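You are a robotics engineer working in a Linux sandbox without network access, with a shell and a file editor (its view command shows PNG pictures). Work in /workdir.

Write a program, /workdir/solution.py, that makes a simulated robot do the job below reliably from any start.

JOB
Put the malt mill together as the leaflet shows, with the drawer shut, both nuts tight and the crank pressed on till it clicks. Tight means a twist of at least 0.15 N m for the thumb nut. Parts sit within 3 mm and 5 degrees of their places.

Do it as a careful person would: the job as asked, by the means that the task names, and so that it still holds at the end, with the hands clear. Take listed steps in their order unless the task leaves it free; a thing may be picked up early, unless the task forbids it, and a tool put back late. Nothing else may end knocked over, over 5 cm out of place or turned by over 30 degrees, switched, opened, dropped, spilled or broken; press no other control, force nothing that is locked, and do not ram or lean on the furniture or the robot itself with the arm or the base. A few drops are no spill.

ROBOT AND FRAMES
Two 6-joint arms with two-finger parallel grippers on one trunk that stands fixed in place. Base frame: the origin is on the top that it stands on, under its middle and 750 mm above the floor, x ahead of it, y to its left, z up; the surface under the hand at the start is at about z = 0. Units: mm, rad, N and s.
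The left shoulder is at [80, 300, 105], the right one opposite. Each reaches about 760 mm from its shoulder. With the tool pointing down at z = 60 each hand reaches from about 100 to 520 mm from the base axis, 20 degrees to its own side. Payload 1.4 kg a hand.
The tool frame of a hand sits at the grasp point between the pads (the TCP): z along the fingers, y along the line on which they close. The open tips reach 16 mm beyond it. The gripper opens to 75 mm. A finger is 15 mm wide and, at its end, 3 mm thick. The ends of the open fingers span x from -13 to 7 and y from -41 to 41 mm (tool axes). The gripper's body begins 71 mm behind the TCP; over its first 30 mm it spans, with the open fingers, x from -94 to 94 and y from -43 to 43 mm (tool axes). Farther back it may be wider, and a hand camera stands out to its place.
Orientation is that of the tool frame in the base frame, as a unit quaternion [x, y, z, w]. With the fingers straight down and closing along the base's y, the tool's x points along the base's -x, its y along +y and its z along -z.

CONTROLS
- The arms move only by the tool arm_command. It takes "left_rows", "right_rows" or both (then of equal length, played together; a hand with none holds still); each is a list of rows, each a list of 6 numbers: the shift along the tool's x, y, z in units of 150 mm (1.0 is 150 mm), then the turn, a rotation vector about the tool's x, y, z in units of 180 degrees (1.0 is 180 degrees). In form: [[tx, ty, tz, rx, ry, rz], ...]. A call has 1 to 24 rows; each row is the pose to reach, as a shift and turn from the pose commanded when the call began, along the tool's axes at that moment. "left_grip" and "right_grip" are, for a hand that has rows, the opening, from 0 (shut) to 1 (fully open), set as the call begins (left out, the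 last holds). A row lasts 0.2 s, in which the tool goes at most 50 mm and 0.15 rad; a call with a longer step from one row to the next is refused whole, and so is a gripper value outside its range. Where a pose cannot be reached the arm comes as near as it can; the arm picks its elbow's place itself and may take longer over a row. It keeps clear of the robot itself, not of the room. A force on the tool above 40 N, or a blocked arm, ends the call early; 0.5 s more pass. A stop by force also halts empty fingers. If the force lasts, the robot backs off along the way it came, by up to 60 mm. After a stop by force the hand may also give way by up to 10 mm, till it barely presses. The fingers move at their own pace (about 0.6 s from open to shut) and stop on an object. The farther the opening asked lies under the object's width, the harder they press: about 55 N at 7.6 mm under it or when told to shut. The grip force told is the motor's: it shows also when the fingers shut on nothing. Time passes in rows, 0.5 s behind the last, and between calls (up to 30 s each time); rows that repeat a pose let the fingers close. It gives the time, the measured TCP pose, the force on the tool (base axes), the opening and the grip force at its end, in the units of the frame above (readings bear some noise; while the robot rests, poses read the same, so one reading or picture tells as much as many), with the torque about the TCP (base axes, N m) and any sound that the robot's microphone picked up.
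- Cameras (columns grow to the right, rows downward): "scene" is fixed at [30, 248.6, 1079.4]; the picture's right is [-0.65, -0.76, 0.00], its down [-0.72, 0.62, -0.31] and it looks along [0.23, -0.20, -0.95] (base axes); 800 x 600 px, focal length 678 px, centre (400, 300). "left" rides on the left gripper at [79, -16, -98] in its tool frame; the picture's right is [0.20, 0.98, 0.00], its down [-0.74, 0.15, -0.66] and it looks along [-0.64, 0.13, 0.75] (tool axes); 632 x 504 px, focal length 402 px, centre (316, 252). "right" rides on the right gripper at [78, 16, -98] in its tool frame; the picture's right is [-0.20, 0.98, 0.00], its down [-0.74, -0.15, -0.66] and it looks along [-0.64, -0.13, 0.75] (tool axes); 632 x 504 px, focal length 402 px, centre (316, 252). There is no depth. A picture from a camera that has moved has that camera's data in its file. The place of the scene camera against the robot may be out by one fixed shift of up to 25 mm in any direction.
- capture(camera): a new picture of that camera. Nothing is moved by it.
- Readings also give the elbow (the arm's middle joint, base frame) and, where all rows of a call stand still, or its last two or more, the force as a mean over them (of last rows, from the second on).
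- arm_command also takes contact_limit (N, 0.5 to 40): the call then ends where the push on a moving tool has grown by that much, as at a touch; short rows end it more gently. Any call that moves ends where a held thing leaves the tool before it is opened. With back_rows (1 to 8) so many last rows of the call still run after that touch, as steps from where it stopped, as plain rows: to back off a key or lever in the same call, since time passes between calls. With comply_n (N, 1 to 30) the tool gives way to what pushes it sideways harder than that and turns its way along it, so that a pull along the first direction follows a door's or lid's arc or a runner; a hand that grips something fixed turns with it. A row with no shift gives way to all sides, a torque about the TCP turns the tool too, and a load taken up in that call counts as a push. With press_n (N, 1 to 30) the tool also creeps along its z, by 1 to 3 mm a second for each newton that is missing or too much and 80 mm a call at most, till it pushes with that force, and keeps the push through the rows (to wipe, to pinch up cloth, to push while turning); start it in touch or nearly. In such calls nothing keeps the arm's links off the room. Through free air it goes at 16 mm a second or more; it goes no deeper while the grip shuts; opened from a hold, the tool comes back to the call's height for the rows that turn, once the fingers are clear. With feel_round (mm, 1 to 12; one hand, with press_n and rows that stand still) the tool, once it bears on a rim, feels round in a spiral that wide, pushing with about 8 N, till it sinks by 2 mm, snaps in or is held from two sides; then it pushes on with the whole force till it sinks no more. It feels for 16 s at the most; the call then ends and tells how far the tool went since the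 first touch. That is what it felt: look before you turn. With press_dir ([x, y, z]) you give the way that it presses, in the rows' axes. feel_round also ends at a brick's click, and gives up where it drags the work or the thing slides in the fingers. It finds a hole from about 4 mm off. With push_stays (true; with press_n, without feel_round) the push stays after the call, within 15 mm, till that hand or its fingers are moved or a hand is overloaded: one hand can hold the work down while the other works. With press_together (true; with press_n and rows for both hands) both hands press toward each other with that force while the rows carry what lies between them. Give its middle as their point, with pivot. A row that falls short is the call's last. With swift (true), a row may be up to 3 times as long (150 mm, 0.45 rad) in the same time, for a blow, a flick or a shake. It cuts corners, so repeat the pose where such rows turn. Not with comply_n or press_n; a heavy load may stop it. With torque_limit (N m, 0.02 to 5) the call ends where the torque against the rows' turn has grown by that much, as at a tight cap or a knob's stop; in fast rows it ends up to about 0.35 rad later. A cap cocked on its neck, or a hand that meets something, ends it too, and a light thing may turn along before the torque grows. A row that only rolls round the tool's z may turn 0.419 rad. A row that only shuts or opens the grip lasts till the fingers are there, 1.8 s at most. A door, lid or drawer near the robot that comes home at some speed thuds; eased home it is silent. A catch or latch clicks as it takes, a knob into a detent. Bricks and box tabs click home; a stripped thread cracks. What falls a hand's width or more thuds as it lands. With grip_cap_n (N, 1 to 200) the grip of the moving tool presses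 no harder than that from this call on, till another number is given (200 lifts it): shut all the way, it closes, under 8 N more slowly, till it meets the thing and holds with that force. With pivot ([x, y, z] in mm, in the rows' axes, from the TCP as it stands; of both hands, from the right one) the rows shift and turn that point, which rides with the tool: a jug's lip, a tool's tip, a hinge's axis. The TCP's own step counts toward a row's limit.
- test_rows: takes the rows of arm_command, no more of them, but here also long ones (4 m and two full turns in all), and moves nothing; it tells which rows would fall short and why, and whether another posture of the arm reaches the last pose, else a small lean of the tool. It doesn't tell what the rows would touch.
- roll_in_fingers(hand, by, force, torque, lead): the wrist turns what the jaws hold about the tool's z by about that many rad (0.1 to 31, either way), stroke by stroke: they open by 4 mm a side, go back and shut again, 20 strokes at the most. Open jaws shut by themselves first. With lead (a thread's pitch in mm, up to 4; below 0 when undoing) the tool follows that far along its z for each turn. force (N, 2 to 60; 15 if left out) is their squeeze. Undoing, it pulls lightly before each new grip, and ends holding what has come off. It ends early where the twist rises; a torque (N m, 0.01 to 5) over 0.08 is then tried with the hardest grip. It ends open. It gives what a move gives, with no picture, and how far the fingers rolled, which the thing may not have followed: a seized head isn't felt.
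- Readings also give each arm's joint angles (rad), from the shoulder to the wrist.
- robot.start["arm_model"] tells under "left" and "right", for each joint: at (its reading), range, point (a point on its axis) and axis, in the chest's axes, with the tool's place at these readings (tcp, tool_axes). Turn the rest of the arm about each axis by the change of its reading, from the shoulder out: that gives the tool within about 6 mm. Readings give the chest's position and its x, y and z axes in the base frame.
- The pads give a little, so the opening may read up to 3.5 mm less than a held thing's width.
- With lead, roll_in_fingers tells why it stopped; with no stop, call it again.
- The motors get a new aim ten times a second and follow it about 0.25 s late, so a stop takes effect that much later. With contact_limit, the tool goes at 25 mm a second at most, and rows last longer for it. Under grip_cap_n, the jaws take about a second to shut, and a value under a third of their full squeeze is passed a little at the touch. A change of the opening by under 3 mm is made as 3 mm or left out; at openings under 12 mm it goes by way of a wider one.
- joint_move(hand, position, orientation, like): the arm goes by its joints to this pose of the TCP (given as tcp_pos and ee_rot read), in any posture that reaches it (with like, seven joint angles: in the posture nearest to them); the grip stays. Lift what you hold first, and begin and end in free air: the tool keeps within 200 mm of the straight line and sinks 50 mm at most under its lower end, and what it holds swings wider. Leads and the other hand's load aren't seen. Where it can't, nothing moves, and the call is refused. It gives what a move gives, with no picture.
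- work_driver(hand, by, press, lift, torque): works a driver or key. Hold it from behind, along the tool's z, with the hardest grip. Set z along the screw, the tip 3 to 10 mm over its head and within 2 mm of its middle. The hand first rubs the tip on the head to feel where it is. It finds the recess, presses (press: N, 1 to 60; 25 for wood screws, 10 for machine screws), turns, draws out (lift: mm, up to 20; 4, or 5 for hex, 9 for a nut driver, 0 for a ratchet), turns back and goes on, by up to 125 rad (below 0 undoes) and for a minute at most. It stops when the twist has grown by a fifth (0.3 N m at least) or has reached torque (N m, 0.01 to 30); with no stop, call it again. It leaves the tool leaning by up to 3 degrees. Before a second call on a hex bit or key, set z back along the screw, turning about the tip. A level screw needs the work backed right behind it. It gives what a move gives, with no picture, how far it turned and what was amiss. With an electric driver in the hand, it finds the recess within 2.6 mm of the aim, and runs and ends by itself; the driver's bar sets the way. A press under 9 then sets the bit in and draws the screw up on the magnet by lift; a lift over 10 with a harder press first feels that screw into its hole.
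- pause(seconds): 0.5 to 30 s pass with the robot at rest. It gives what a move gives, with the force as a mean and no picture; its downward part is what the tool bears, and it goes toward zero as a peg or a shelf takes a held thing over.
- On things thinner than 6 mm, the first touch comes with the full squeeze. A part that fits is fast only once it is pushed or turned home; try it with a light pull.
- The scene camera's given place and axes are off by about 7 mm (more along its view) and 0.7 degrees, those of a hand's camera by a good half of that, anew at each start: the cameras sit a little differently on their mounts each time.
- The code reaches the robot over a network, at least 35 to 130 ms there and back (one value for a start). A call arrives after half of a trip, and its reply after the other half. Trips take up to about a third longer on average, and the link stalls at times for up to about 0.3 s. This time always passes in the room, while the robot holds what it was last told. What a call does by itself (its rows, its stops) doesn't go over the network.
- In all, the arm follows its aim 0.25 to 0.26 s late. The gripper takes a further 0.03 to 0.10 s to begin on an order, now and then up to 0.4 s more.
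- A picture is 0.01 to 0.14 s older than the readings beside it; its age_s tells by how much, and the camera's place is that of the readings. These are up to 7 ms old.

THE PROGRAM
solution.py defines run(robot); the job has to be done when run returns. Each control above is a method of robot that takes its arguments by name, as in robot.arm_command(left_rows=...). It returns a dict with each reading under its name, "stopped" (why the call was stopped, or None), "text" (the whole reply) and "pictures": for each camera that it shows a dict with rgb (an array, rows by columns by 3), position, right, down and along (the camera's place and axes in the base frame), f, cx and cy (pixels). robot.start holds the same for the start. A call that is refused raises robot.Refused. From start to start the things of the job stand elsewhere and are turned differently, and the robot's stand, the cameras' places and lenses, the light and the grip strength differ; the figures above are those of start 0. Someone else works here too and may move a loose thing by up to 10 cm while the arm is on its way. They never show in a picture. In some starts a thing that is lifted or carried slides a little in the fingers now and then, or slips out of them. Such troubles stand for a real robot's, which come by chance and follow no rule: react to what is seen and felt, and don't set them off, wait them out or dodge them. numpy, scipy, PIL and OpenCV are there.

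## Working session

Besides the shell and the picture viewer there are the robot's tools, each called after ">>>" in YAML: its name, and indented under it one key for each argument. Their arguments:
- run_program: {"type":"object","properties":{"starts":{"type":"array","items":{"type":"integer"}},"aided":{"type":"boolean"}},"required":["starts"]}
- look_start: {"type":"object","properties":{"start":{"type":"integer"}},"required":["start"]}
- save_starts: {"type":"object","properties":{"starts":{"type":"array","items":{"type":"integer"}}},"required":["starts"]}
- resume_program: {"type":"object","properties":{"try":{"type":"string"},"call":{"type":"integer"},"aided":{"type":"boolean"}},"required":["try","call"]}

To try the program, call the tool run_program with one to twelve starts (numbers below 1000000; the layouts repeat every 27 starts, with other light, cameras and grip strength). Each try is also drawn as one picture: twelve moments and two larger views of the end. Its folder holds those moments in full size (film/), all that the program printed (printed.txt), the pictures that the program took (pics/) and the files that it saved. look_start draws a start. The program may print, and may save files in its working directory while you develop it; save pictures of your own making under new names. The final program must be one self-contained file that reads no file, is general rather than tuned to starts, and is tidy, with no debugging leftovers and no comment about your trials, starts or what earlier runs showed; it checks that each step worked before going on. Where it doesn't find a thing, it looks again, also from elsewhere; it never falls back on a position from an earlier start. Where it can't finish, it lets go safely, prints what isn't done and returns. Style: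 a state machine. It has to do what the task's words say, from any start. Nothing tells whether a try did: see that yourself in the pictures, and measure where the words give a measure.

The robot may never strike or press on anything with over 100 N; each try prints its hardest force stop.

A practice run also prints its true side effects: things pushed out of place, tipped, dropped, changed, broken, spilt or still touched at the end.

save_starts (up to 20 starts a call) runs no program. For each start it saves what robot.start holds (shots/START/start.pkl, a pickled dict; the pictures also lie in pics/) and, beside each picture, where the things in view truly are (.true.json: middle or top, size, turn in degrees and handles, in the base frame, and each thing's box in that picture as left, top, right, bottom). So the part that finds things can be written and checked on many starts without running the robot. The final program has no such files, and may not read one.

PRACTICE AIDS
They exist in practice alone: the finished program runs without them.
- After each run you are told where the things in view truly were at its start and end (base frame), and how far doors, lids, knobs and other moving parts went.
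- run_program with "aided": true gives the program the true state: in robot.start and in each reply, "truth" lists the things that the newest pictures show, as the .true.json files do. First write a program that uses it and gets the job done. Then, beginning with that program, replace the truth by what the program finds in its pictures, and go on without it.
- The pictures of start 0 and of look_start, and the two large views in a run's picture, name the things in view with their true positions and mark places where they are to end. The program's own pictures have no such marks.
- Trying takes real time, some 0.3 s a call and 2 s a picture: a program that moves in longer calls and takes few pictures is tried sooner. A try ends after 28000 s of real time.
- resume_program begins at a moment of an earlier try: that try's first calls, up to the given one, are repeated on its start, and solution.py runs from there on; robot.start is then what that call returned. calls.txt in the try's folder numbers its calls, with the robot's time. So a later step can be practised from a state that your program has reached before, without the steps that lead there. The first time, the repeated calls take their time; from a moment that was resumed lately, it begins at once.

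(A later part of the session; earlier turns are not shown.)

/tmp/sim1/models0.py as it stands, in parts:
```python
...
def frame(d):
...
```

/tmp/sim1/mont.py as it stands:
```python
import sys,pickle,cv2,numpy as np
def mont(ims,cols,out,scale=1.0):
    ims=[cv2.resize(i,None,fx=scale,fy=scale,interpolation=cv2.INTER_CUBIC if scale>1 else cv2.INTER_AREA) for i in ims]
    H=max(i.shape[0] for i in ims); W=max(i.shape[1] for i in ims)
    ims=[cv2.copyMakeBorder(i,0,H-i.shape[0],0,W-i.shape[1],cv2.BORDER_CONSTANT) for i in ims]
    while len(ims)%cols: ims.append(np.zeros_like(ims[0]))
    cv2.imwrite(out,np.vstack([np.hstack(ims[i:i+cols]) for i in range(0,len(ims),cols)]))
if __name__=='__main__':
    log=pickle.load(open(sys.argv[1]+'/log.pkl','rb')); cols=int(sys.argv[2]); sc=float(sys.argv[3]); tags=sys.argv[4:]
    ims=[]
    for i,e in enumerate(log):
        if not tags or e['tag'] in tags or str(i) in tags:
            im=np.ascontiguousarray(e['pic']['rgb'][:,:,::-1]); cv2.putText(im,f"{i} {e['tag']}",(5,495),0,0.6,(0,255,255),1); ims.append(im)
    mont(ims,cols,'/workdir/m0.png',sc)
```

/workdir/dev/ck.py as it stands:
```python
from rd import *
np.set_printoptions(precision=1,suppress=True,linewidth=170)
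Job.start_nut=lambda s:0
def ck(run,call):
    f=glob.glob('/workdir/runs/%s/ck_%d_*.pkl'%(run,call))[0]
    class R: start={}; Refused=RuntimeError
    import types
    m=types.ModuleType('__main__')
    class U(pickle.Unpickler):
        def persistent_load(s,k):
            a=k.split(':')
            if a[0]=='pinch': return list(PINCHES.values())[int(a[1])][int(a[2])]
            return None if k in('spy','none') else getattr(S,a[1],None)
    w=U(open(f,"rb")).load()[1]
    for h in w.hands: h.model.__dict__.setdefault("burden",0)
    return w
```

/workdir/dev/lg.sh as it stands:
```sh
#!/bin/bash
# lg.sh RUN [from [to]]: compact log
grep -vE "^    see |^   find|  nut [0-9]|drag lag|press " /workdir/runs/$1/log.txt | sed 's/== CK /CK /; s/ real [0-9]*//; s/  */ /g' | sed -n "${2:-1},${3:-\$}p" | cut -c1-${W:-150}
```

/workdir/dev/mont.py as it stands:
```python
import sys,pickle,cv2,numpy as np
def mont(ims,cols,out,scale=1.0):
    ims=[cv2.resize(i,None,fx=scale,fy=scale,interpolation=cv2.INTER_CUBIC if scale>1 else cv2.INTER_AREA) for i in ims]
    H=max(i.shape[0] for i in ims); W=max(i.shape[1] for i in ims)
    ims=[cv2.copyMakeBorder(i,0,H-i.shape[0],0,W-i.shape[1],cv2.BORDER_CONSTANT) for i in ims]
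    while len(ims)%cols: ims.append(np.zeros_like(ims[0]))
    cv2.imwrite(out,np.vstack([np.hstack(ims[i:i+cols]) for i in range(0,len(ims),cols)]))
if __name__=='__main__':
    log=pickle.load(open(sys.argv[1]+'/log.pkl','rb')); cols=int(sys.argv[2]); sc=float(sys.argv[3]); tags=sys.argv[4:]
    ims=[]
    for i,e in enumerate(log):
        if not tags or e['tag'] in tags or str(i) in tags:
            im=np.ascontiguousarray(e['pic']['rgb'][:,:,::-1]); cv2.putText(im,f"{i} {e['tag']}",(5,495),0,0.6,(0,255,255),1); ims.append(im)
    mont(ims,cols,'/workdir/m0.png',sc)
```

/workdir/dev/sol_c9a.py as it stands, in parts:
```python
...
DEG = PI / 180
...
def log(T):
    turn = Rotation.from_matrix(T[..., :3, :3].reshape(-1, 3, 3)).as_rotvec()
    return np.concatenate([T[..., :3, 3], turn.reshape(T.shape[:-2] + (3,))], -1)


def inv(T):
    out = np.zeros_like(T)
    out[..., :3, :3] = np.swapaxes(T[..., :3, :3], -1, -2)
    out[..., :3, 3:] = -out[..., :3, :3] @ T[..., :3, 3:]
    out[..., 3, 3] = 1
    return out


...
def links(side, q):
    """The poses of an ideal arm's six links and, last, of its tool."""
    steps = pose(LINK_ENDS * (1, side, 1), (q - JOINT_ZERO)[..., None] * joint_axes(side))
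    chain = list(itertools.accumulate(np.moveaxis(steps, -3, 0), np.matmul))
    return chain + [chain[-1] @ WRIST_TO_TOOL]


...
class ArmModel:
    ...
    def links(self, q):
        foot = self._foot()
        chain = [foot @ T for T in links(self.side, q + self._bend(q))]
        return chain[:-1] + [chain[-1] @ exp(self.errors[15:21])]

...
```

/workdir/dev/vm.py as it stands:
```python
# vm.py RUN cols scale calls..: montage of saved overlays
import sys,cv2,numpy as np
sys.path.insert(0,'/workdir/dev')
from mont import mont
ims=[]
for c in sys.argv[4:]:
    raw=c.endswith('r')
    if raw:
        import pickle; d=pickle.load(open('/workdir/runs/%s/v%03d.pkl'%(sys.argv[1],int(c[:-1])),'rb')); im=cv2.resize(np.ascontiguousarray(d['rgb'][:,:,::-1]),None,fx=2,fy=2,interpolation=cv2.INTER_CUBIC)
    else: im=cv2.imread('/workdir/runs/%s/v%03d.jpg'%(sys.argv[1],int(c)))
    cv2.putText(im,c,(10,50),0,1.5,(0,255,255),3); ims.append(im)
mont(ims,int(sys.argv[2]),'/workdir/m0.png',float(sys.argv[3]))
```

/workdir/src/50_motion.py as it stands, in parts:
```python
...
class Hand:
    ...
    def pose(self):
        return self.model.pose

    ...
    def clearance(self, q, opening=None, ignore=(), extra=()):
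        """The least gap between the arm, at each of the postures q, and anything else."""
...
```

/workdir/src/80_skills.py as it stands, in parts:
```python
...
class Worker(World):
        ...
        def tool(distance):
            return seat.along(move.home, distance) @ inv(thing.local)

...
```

```bash
cd /workdir; grep -n "def start_nut" -A32 dev/sol_c9a.py; grep -n "SWEEP" dev/sol_c9a.py; cat src/40_vision.py
```

```text
2560:    def start_nut(self, move, seat):
2561-        self.insert(move, seat, 3)
2562-        self.twist(move.hand, self.frame.pose @ move.home, SWEEP, 0.8)
2563-
2564-
2565-def run(robot):
2566-    Job(robot).run()
2567-
2568-
2569-# ======================================================================= development only
2570-import os, pickle, sys, time, glob
2571-np.set_printoptions(precision=1, suppress=True, linewidth=190)
2572-class Spy:
2573-    """Counts calls, keeps truth and a light log."""
2574-    def __init__(s, robot):
2575-        s.robot, s.start, s.Refused, s.calls, s.log, s.last, s.now = robot, robot.start, robot.Refused, 0, [], robot.start, []
2576-        s.note(robot.start)
2577-    def note(s, r):
2578-        if r.get('truth'): s.now = r['truth']
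2579-    def __getattr__(s, name):
2580-        if name.startswith('__') or name in ('robot', 'now'): raise AttributeError(name)
2581-        def call(**kw):
2582-            r = getattr(s.robot, name)(**kw); s.calls += 1; s.note(r)
2583-            if name not in ('test_rows', 'capture'):
2584-                s.last = r
2585-                extra = {a: b for a, b in r.items() if a not in s.start and not any(w in a for w in ('joints allow', 'mean force', 'stops so far', 'stopped in', 'truth'))}
2586-                if r['stopped'] or extra: print('  !', s.calls, str(r['stopped'])[:150], str(extra)[:260])
2587-            return r
2588-        return call
2589-def dev_names(w):
2590-    return {**{id(t): ('thing', i) for i, t in enumerate(w.things)}, **{id(h.model): ('model', i) for i, h in enumerate(w.hands)}}
2591-class DevPickler(pickle.Pickler):
2592-    def persistent_id(s, o):
1893:SWEEP = 80 * DEG              # the first stroke on a nut
2333:            *(Task("a thumb nut", self.nuts, Seat(frame, pose((x, 0, 152.2)) @ about(Z, TURNS), 19 * Z, [8], detours=about(Z, -SWEEP), lean=50 * DEG),
2562:        self.twist(move.hand, self.frame.pose @ move.home, SWEEP, 0.8)


# --------------------------------------------------------------------------------------- vision

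def told_camera(picture):
    return exp(log(from_axes(picture["right"], picture["down"], picture["along"], picture["position"])))


class Lens:
    def __init__(self, picture):
        self.f, self.centre = picture["f"], (picture["cx"] - 0.5, picture["cy"] - 0.5)
        self.size = np.array(picture["rgb"].shape[1::-1])

    def pixels(self, points):
        """Where points in the camera's axes fall; those behind it fall far outside."""
        scale = self.f / np.maximum(points[..., 2], 1e-3)
        return np.stack([points[..., 0] * scale + self.centre[0], points[..., 1] * scale + self.centre[1]], -1)

    def read(self, plane, pixels, *channel):
        """The values at the pixels of a plane, which may be coarser than the picture; outside, those of its rim."""
        column, row = (np.clip((pixels[..., k] + 0.5) * float(size / self.size[k]), 0, size - 1).astype(np.intp)
                       for k, size in enumerate(plane.shape[:-3:-1]))
        return plane[*channel, row, column]

    def free_of(self, solids):
        """A mask of the pixels that the solids, given as (shape, pose in the camera's axes), leave free; boards count as table."""
        free = np.zeros(self.size[::-1], np.uint8)
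        free[3:-3, 3:-3] = 1
        for shape, T in solids:
            for points, material in zip(shape.pieces, shape.materials):
                points = apply(T, points)
                if material != BOARD and points[:, 2].max() > 0:
                    points[:, 2] = np.maximum(points[:, 2], 5)
                    outline = cv2.convexHull(self.pixels(points).astype(np.int32))
                    cv2.fillConvexPoly(free, outline, 0)
                    cv2.polylines(free, [outline], True, 0, 9)
        return free > 0


def colour_table():
    """For each material and tint (log red/green, log blue/green), how much the tint speaks for it.

    Glare and shade move a tint along its line to grey, so it scatters more along that line.
    """
    tints = np.stack(np.meshgrid(TINT_STEPS, TINT_STEPS, indexing="ij"), -1)

    def density(u, v, along, across):
        way = unit(np.array([u, v]))
        off = tints - (u, v)
        return np.exp(-0.5 * ((off @ way / along) ** 2 + (off @ (-way[1], way[0]) / across) ** 2)) / (along * across)

    materials = np.array([density(*tint) for tint in TINTS])
    usual = 0.5 * density(*TABLE_TINT) + 0.2 * materials[BOARD] + 0.05 * materials[METAL] + 0.3
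    return (0.7 * materials / (materials + usual) - 0.3).astype(np.float32)


TINT_STEPS = np.arange(-64, 64) / 40
TINTS = [(-0.52, -0.3, 0.2, 0.09), (0.25, -0.55, 0.3, 0.09), (0.3, -0.85, 0.3, 0.09), (0.3, -0.35, 0.15, 0.08),
         (0, -0.07, 0.1, 0.08), (0.12, -0.2, 0.08, 0.07), (0, -0.05, 0.08, 0.08), (0, -0.05, 0.08, 0.08)]
TABLE_TINT = (-0.23, -0.16, 0.08, 0.06)
COLOUR_TABLE = colour_table()


def colour_evidence(rgb):
    level = np.log(cv2.blur(rgb, (3, 3)).astype(np.float32) + 8)
    steps = np.clip(40 * (level[..., ::2] - level[..., 1:2]) + 64.5, 0, 127).astype(np.intp)
    return COLOUR_TABLE[:, steps[..., 0], steps[..., 1]]


def shrunk(plane, times):
    return cv2.resize(plane, None, fx=min(1 / times, 1), fy=min(1 / times, 1), interpolation=cv2.INTER_NEAREST_EXACT)


BEARINGS = 8                      # edges are sorted by their direction in the picture
BLURS = np.array([1.5, 3, 6, 12, 24])
RING = apply(about(Z, np.arange(8) * PI / 4), X)


class View:
    """One picture of a hand camera."""

    def __init__(self, hand, rgb, q, opening):
        self.hand, self.lens, self.rgb, self.q, self.opening = hand, hand.lens, rgb, q, opening
        self.maps, self.intruders = {}, []
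        self.place()
        self.overlook([])

    def place(self):
        """Works out where the camera was, by the present calibration."""
        self.tool = self.hand.model.tool(self.q)
        self.camera = self.tool @ self.hand.camera.local

    def overlook(self, solids):
        """Searches are to pass over the gripper and these solids."""
        own = [] if self.opening is None else [(gripper(round(self.opening)), self.tool)]
        self.free = self.lens.free_of([(shape, inv(self.camera) @ T) for shape, T in own + solids])

    def tone(self):
        return cv2.GaussianBlur(np.sqrt(self.rgb.astype(np.float32) + 6) * 16, (0, 0), 0.7)

    def edge_distances(self):
        """For each bearing, how far every pixel is from an edge that runs that way."""
        smooth = cv2.GaussianBlur(self.tone, (0, 0), 0.7)
        dx, dy = cv2.Sobel(smooth, cv2.CV_32F, 1, 0), cv2.Sobel(smooth, cv2.CV_32F, 0, 1)
        xx, yy, xy = (dx * dx).sum(2), (dy * dy).sum(2), (dx * dy).sum(2)
        across, size = 0.5 * np.arctan2(2 * xy, xx - yy), np.sqrt(xx + yy)
        edge = cv2.Canny((size * np.cos(across)).astype(np.int16), (size * np.sin(across)).astype(np.int16), 16, 28, L2gradient=True)
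        off = np.cos(2 * (across - np.arange(BEARINGS, dtype=np.float32)[:, None, None] * np.float32(PI / BEARINGS)))
        return np.array([np.minimum(4 * cv2.distanceTransform((~((edge > 0) & (near > 0.75))).astype(np.uint8), cv2.DIST_L2, 3), 255)
                         for near in off], np.uint8)

    def evidence(self, blur):
        """Maps of what speaks for or against an edge of each bearing, or a face of each material, being about here."""
        blur = BLURS[np.abs(np.log(BLURS / blur)).argmin()]
        if blur not in self.maps:
            near = np.exp(-0.5 * (np.arange(256, dtype=np.float32) / 4 / float(blur)) ** 2)[self.edge_distances]
            box_size = (int(8 * blur) + 13,) * 2
            planes = [plane - 0.6 * cv2.blur(plane, box_size) - 0.25 for plane in near]
            planes += [cv2.blur(plane, (int(blur) | 1,) * 2) for plane in colour_evidence(self.rgb)]
            self.maps[blur] = (100 * np.array([shrunk(plane, blur / 2) for plane in planes])).astype(np.int8)
        free = shrunk(self.free.view(np.uint8), blur / 2) > 0
        free[[0, -1]] = free[:, [0, -1]] = False
        return self.maps[blur] * free

    def rough_scores(self, shape, poses, slack):
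        """How well the shape fits at each of many poses, each of which may be off by `slack` mm."""
        T = inv(self.camera) @ poses
        middle = apply(T, shape.middle)
        rim = self.lens.size / 2 + 0.5 * self.lens.f * shape.radius / np.maximum(middle[:, 2:], 50)
        rows = np.nonzero((middle[:, 2] > 50) & (np.abs(self.lens.pixels(middle) - self.lens.centre) < rim).all(1))[0]
        scores = np.zeros(len(poses))
        if len(rows):
            maps = self.evidence(slack * self.lens.f / np.median(middle[rows, 2]))
            T = T[rows].astype(np.float32)
            edges, ways, spots, materials = shape.sketch(unit(inv(T)[:, :3, 3] - shape.middle))
            edges, ways = apply(T, edges), ways @ np.swapaxes(T[:, :3, :3], 1, 2)
            right, down = (ways[..., k] * edges[..., 2] - edges[..., k] * ways[..., 2] for k in (0, 1))
            bearing = np.rint(np.arctan2(-right, down) * (BEARINGS / PI)).astype(np.intp) & (BEARINGS - 1)
            scores[rows] = (self.lens.read(maps, self.lens.pixels(edges), bearing).mean(1)
                            + self.lens.read(maps, self.lens.pixels(apply(T, spots)), BEARINGS + materials).mean(1)
                            - self.spill(maps[BEARINGS + shape.materials[0]], middle[rows], shape.radius, slack)) / 100
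        return scores

    def colour_scores(self, material, points, slack, radius):
        """How much the colours speak for a patch of the material, of about that radius, being at each of the points."""
        local, plane = apply(inv(self.camera), points), self.evidence(slack * self.lens.f / 350)[BEARINGS + material]
        within = self.lens.read(plane, self.lens.pixels(local))
        return (within - (within != 0) * self.spill(plane, local, radius, slack)) / 100

    def spill(self, plane, middles, radius, slack):
        """What speaks against a small thing at each of the middles: that its colour goes on all round it."""
        if radius > 55:
            return 0
        return 1.5 * np.maximum(self.lens.read(plane, self.lens.pixels(middles + (1.2 * radius + slack) * RING[:, None])), 0).mean(0)

    def blockers(self, solids):
        own = [] if self.opening is None else [(gripper(round(self.opening)), self.tool, 0.8)]
        return own + [(shape, T, -0.5) for shape, T in solids]

    def unhidden(self, points, blockers):
        """Which of the points are in the picture, with nothing before them."""
        local = apply(inv(self.camera), points)
        shown = (local[:, 2] > 30) & (np.abs(self.lens.pixels(local) - self.lens.centre) < self.lens.size / 2 - 5).all(1)
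        eye, rays = self.camera[:3, 3], unit(points - self.camera[:3, 3])
        for shape, T, grow in blockers:
            rows = np.nonzero(shown & (norm(np.cross(rays, apply(T, shape.middle) - eye)) < shape.radius + 1))[0]
            if len(rows):
                shown[rows] = ~shape.hides(apply(inv(T), eye), apply(inv(T), points[rows]), grow)
        return shown

    def outline(self, shape, T, blockers):
        """The shape's edge samples that this picture must show."""
        found = shape.seen_edges(apply(inv(T), self.camera[:3, 3]))
        found = found[::1 + len(found) // 700]
        return found[self.unhidden(apply(T, shape.edges[found]), blockers)]

    def match(self, shape, T, found, slack):
        """Looks across each edge sample for the picture's edge, about `slack` pixels either way.

        Returns the offsets, how they change with the pose, the trust in each match, the weight of
        each sample, and how much better the pose is borne out than one some pixels beside it.
        """
        T = inv(self.camera) @ T
        points, ways = apply(T, shape.edges[found]), shape.edge_ways[found] @ T[:3, :3].T
        flat = points[:, :2] / points[:, 2:]
        run = ways[:, :2] - flat * ways[:, 2:]
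        along, scale = unit(run), self.lens.f / points[:, 2:]
        across = along[:, ::-1] * (-1, 1)
        slope = np.c_[across, -(across * flat).sum(1)] * scale @ T[:3, :3]
        outward = np.where((slope * shape.edge_faces[found].sum(1)).sum(1, keepdims=True) < 0, -1, 1)
        across, slope, soft = across * outward, slope * outward, shape.edge_soft[found, None]
        reach = max(10, int(2.5 * slack + 6))
        steps = np.arange(-reach - 0.5, reach + 0.6, 0.5)
        lines = self.lens.pixels(points)[:, None] + steps[:, None] * across[:, None]
        tones = sum(cv2.remap(self.tone, (lines + k * along[:, None]).astype(np.float32), None, cv2.INTER_LINEAR,
                              borderMode=cv2.BORDER_REPLICATE) for k in (-1.5, 0, 1.5)) / 3
        jump = norm(tones[:, 2:] - tones[:, :-2])
        before, here, after = jump[:, :-2], jump[:, 1:-1], jump[:, 2:]
        peak = (here > before) & (here >= after) & (here > 2)
        places = steps[2:-2] + 0.25 * peak * (before - after) / np.minimum(before - 2 * here + after, -1e-6)
        strength = peak * here / (here + 6)
        # A round surface shows flutes and gleams, too; its outline is the edge beyond which it is calm.
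        busy = cv2.blur(here, (14, 1), anchor=(0, 0), borderType=cv2.BORDER_REPLICATE)
        busy = np.pad(busy[:, 4:], ((0, 0), (0, 4)), "edge")
        strength /= 1 + soft * (busy / (0.3 * here + 1)) ** 3
        likely = strength * np.exp(-0.5 * (places / slack) ** 2)
        best = np.arange(len(found)), likely.argmax(1)
        clear = np.clip(strength / 0.5, 0, 1) ** 2
        borne = [(clear * np.exp(-0.5 * ((places - aside) / 1.0) ** 2)).max(1) for aside in (0, -4.5, -3, 3, 4.5)]
        weight = np.minimum(norm(run) * scale[:, 0] * shape.edge_lengths[found] / 4, 1)
        return (places[best], np.c_[slope, np.cross(shape.edges[found], slope)], likely[best] ** 2 / (likely.sum(1) + 0.05),
                weight, borne[0] - np.mean(borne[1:], 0))


class Fit:
    """A shape's pose, drawn from `start` onto the edges in the views.

    Each view may differ from the common pose by `play` (a covariance), as no calibration is perfect.
    `information` and `pull` tell what the edges alone say of the pose; `quality` (up to 1) how
    well they bear it out, and `amount` how much of the outline was in sight.
    """

    def __init__(self, shape, start, guess, cov, views, solids, play, slacks=(3, 3, 2, 2, 1.3, 1, 1)):
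        self.pose, self.quality, self.amount = start, 0, 0
        prior = np.linalg.inv(cov + spread(0.01, 1e-4))
        moves = shape.moves
        own = {view: np.zeros(6) for view in views}
        for k, slack in enumerate(slacks):
            if k % 4 == 0:
                outlines = {view: view.outline(shape, self.pose, view.blockers(solids)) for view in own}
                own = {view: own[view] for view in sorted(own, key=lambda view: -len(outlines[view]))[:8] if len(outlines[view]) > 5}
            if not own:
                self.quality = self.amount = 0
                return
            terms, borne, self.amount = {}, 0, 0
            for view in own:
                offsets, J, trust, weight, support = view.match(shape, self.pose @ exp(own[view]), outlines[view], slack)
                weighted = moves @ J.T * trust * weight / slack ** 2
                information = weighted @ J @ moves
                terms[view] = np.linalg.solve(np.eye(6) + information @ play, np.c_[information, weighted @ offsets + information @ own[view]])
                borne, self.amount = borne + support @ weight, self.amount + weight.sum()
            self.information, self.pull = np.split(sum(terms.values()), [6], axis=1)
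            step = moves @ np.linalg.solve(self.information + prior, self.pull[:, 0] + prior @ log(inv(self.pose) @ guess))
            own = {view: moves @ play @ term @ np.r_[-step, 1] for view, term in terms.items()}
            self.pose, self.pull = self.pose @ exp(step), self.pull[:, 0] - self.information @ step
            self.quality, self.views = borne / (self.amount + 3), list(own)

    @property
    def merit(self):
        return self.quality * self.amount / (self.amount + 15)


def pooled(scores):
    """Sums each column of the views' scores, so that what few views show is not at too great a loss."""
    return np.sum(scores, 0) / np.sqrt((np.count_nonzero(scores, 0) + 1) / 2) if len(scores) > 1 else scores[0]


def search(shape, seeds, cov, views, slack, keep=1):
    """Poses near the seeds at which the shape fits best, by ever finer random trials.

    `cov` is the doubt about each seed, in the table's axes at the shape's middle; the seeds
    themselves lie about `slack` mm apart.
    """
    prior = np.linalg.inv(cov + spread(0.01, 1e-4))
    metric = np.linalg.inv(spread(1, 1.6 / shape.radius))
    changes = np.zeros((len(seeds), 6))
    if len(seeds) < 50:
        seeds, changes = np.repeat(seeds, 1500, 0), RANDOM.multivariate_normal(np.zeros(6), 1.5 * cov, 1500 * len(seeds))
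    while True:
        middles = apply(seeds, shape.middle)
        poses = pose(middles + changes[:, :3], changes[:, 3:]) @ pose(-middles) @ seeds
        scores = pooled([view.rough_scores(shape, poses, slack) for view in views]) - 0.01 * ((changes @ prior) * changes).sum(1)
        order = np.argsort(-scores)[:3000]
        peaks = order[distinct(shape, poses[order], 0.3 * shape.radius + slack, int(keep * max(slack, 1.2) ** 0.7))]
        if slack < 1.2:
            return poses[peaks]
        best = np.union1d(peaks, order[distinct(shape, poses[order], slack, 5 + int(slack))])
        best = np.r_[best, np.repeat(best, 1200 // len(best) + 20)]
        steps = RANDOM.multivariate_normal(np.zeros(6), np.linalg.inv(2 * prior + 1.5 * metric / slack ** 2), len(best))
        steps[:len(set(best))] = 0
        seeds, changes, slack = seeds[best], changes[best] + steps, slack * 0.7


def distinct(shape, poses, apart, count):
    """The first `count` of the poses, leaving out each that is within `apart` mm of an earlier one."""
    marks = apply(poses, shape.marks)
    left, chosen = np.ones(len(poses), bool), []
    while left.any() and len(chosen) < count:
        chosen.append(left.argmax())
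        left &= norm(marks[:, None] - apply(poses[chosen[-1]] @ shape.twins, shape.marks)).max(2).min(1) > apart
    return chosen
```

```bash
cd /workdir; W=220 dev/lg.sh 053_start9 1 60; sed -n 236,256p runs/053_start9/calls.txt | cut -c1-200; grep "== CK" runs/049_start34/log.txt | cut -c1-80
```

```text
CK stand_frame the drawer call 55 t 143
 stand [146.7 -17.3] 93.59591896911935 from [416.7 22.7] 173.59591646815946
 haul right 1.2 [-53.2 16.9 96.3] 37 66 72
CK stand_frame the drawer call 95 t 201
 haul right 0.7 [-53.2 0. 98. ] 0 6 6
CK stand_frame the drawer call 115 t 226
CK fetch the drawer call 116 t 228
 fetch drawer 1.2 left [ 15.8 -54.2 46.9] lean 16 55.0
CK feed the drawer call 140 t 266
 left 32.9 [-2. -0. 0.8 -0.7 0.3 0.3] F [ 3. -2. 2.]
 left 23.0 [-2.5 -0. 0.9 -0.8 0.3 0.1] F [ 2. -3. 2.]
 left 13.4 [-1.3 -0. 0.6 -0.8 0.3 0. ] F [ 3. -2. 3.]
CK fasten the drawer call 153 t 287
 check 1 1 [ 1.1 0.2 0.9 0.7 -0.1 0.2]
CK stand_frame the drive roller call 189 t 332
 stand [196.8 -5.4] -16.020357304673233 from [146.8 -25.4] 93.97964124850752
 haul right 1.4 [-53.2 -13. 97.9] 8 26 42
 ! 208 None {'right hand out of reach, approached as far as the arm can': 'row 1 (row 1: joint 6 at its end (1 is at the shoulder); short by 4.0 mm and 0.052 rad)'}
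CK stand_frame the drive roller call 216 t 369
 haul left 0.4 [53.2 14.1 97.7] 15 20 20
 travel off 217 right 31 mm 4.7 [-3. -2.8 0.7 3.7 1.6 -4. ] [-14.3 -25.8 83.1 71.6 90. 0. ]
CK stand_frame the drive roller call 243 t 407
 haul right 0.5 [-53.2 8.9 97.4] 23 4 4
 travel off 247 right 26 mm 1.4 [ 0.7 4.4 -3.2 -2.1 -0.4 1.5] [73.8 0.8 97.2 58.5 88.6 -0.9]
 ! 250 stopped in row 5 (right hand): the force on the tool passed its limit at 58 N (the readings are from after the stop); the commanded pose is now the me {}
 ! 252 stopped in row 5 (right hand): the force on the tool passed its limit at 61 N (the readings are from after the stop); the commanded pose is now the me {}
the drive roller: the fingers missed the frame
CK stand_frame the drive roller call 255 t 430
CK fetch the drive roller call 256 t 431
 fetch drive roller 1.1 right [-0. 0. 11.] lean 1 0.0
 travel off 268 right 11 mm 3.0 [0.9 0.6 0.3 2. 0.9 0.3] [53.4 -0.5 92.7 72.2 83.1 69.5]
CK feed the drive roller call 280 t 467
 left 0.4 off [ 0.2 -0.3 -0. ] 0.0 lag [-0.1 1.8 -1.7] F [ 2. 2. -1.]
 check 1 2 [ 0.4 -0.4 0.5 0. 0.2 -0.1]
CK fetch the short roller call 299 t 485
 fetch short roller 2.6 left [ 0. -5.5 9.5] lean 30 0.0
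 travel off 313 left 7 mm 2.7 [ 0. -0.5 0.1 -1.8 1.4 -0. ] [ 37.8 -1.2 105.6 56.3 47.7 27.2]
CK feed the short roller call 322 t 526
 left 0.4 off [-0.5 0. 0. ] 0.2 lag [ 1.3 1.1 -3.2] F [ 0. 1. -5.]
 check 1 2 [-0.1 0.2 0.2 0. -0.3 -0.2]
CK fetch a bearing cap call 340 t 544
 fetch cap 1 1.8 right [ 0. 8.6 18.6] lean 15 3.0
CK feed a bearing cap call 367 t 587
 left -0.7 off [ 0.3 -0. 0. ] 0.1 lag [-0.3 1.9 -0.5] F [ 2. 2. -1.]
 check 5 6 [ 0.1 -0.1 -0.1 0.1 -2.9 0. ]
CK fetch a bearing cap call 397 t 646
 fetch cap 2 2.0 right [ 0. -7. 18.] lean 22 3.0
CK feed a bearing cap call 421 t 684
 left 15.6 off [-0.6 0.5 0. ] 0.5 lag [ 0.9 -0.7 -4. ] F [1. 1. 8.]
 caught [ 0.3 -2.3 0.9 -0.6 0.1 -0.1]
 left 15.2 off [-0.8 -0.3 -0. ] 0.4 lag [ 0.9 0.8 -4.7] F [-2. -3. 5.]
 caught [0.8 0.4 0.1 0. 0.1 0. ]
 left 15.1 off [-1.3 -1.9 -0. ] 0.1 lag [ 1.2 3.3 -4.8] F [-0. -0. 10.]
 caught [ 0.6 2.6 -1.2 -0. 0.1 0.1]
 left -0.8 off [-0.1 -0.3 -0. ] 0.2 lag [0.1 2.9 0.6] F [ 2. 1. -1.]
 check 1 2 [-0.7 0.7 -0.7 0.1 0.5 -0.2]
CK fetch a thumb nut call 457 t 714
 fetch nut 1 1.3 right [-2.1 -3.6 12.6] lean 21 4.5
CK feed a thumb nut call 480 t 748
 left 1.7 off [ 0.2 -1.3 -0. ] 0.5 lag [ 0.7 2.6 -4.1] F [ 0. -2. 13.]
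236 399.4 s arm_command
237 400.2 s arm_command
238 401.0 s arm_command
239 402.0 s arm_command
240 403.0 s arm_command
241 405.2 s arm_command
242 405.4 s capture
243 406.8 s pause
244 413.1 s arm_command
245 413.9 s arm_command
246 415.2 s arm_command
247 419.6 s arm_command
248 420.7 s arm_command
249 420.8 s capture
250 423.1 s arm_command
251 423.2 s capture
252 425.5 s arm_command
253 426.3 s arm_command
254 428.5 s arm_command
255 429.6 s pause
256 431.4 s pause
== CK stand_frame the drawer call 60 t 148 real 232
== CK stand_frame the drawer call 88 t 188 real 275
== CK fetch the drawer call 89 t 190 real 277
== CK feed the drawer call 110 t 223 real 313
== CK fasten the drawer call 123 t 243 real 338
== CK stand_frame the drive roller call 154 t 285 real 375
== CK stand_frame the drive roller call 179 t 318 real 407
== CK fetch the drive roller call 180 t 320 real 409
== CK feed the drive roller call 203 t 353 real 443
== CK fetch the short roller call 223 t 372 real 462
== CK feed the short roller call 247 t 415 real 503
== CK fetch a bearing cap call 262 t 429 real 516
== CK feed a bearing cap call 284 t 466 real 548
== CK fetch a bearing cap call 298 t 478 real 560
== CK feed a bearing cap call 321 t 509 real 591
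== CK fetch a thumb nut call 333 t 520 real 604
== CK feed a thumb nut call 354 t 552 real 638
== CK fasten a thumb nut call 364 t 565 real 657
== CK fetch a thumb nut call 452 t 780 real 941
== CK fetch a thumb nut call 457 t 793 real 952
== CK fetch a thumb nut call 513 t 912 real 1040
== CK feed a thumb nut call 536 t 946 real 1075
== CK fasten a thumb nut call 546 t 959 real 1093
== CK fetch the crank call 637 t 1176 real 1377
== CK feed the crank call 657 t 1204 real 1406
== CK fetch the hopper call 692 t 1245 real 1494
== CK feed the hopper call 716 t 1278 real 1533
== CK fetch the lid call 743 t 1304 real 1569
== CK feed the lid call 764 t 1337 real 1602
== CK fasten the drawer call 794 t 1390 real 1651
```

```bash
cd /workdir; grep -n "CK stand_frame the drive roller call 243" -A16 runs/053_start9/log.txt | cut -c1-220; cd dev; python3 vm.py 053_start9 2 0.6 242 249 251 >/dev/null 2>&1; ls ../runs/053_start9/v24[0-9]* ../runs/053_start9/v25[0-9]*; cat > t_i.py <<'E'
from ck import *
w=ck('053_start9',243); h=w.hands[1]
print('frame',w.frame.pose[:3,3],log(w.frame.pose)[5]/DEG)
g=np.array([73.8,0.8,97.2,58.5,88.6,-0.9])*DEG; q=g+np.array([0.7,4.4,-3.2,-2.1,-0.4,1.5])*DEG
for a in (g,q):
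    T=h.model.tool(a); print(T[:3,3],T[:3,2],'rel',(inv(w.frame.pose)@T)[:3,3],'room',h.clearance(a[None],36), 'as read',links(h.side,a)[-1][:3,3])
print(w.hands[0].q/DEG, w.hands[0].pose[:3,3])
E
python3 t_i.py
```

```text
97:== CK stand_frame the drive roller call 243 t 407 real 620
98-   haul right 0.5 [-53.2   8.9  97.4] 23 4 4
99-    travel off 247 right 26 mm 1.4 [ 0.7  4.4 -3.2 -2.1 -0.4  1.5] [73.8  0.8 97.2 58.5 88.6 -0.9]
100-    see 249 r frame q 0.51 a 265 slack 3.0 [ 3.7 -4.5 -2.4  0.2 -0.  -0.3] 
101-  ! 250 stopped in row 5 (right hand): the force on the tool passed its limit at 58 N (the readings are from after the stop); the commanded pose is now the me {}
102-  ! 252 stopped in row 5 (right hand): the force on the tool passed its limit at 61 N (the readings are from after the stop); the commanded pose is now the me {}
103-the drive roller: the fingers missed the frame
104-== CK stand_frame the drive roller call 255 t 430 real 643
105-== CK fetch the drive roller call 256 t 431 real 645
106-   fetch drive roller 1.1 right [-0.  0. 11.] lean 1 0.0
107-    see 259 r roller board q 0.27 a 115 slack 4.4 [-0.9 -2.5 -0.5  0.1  0.  -0.1] 
108-    see 259 r short roller q 0.71 a 123 slack 3.7 [-1.4  3.3  1.2  0.  -0.3  0.6] 
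109-    see 259 r drive roller q 0.63 a 229 slack 3.8 [ 1.  -2.3  1.6 -0.  -0.4 -0. ] 
110-    travel off 268 right 11 mm 3.0 [0.9 0.6 0.3 2.  0.9 0.3] [53.4 -0.5 92.7 72.2 83.1 69.5]
111-    see 269 r frame q 0.51 a 268 slack 16.5 [-5.7  1.3  0.2 -0.2  0.1  0. ] 
112-    see 272 l drive roller q 0.40 a 200 slack 1.3 [ 0.1 -0.2 -0.4  0.   0.1 -0.1] 
113-    see 274 l drive roller q 0.40 a 197 slack 1.5 [-0.5  0.1 -0.1 -0.   0.1 -0. ] 
../runs/053_start9/v242.jpg
../runs/053_start9/v242.pkl
../runs/053_start9/v249.jpg
../runs/053_start9/v249.pkl
../runs/053_start9/v251.jpg
../runs/053_start9/v251.pkl
../runs/053_start9/v259.jpg
../runs/053_start9/v259.pkl
frame [201.2   6.    0. ] -18.323983286351364
[147.2  13.2 143.7] [ 0.1  0.4 -0.9] rel [-53.5 -10.2 143.7] room [-33.1] as read [148.9  17.9 156.4]
[147.7  38.5 138. ] [ 0.1  0.4 -0.9] rel [-60.9  14.  138. ] room [-26.9] as read [149.3  43.2 151. ]
[ 54.8  15.4  81.1  72.4  78.2 -51.2] [261.   10.9 142.9]
```

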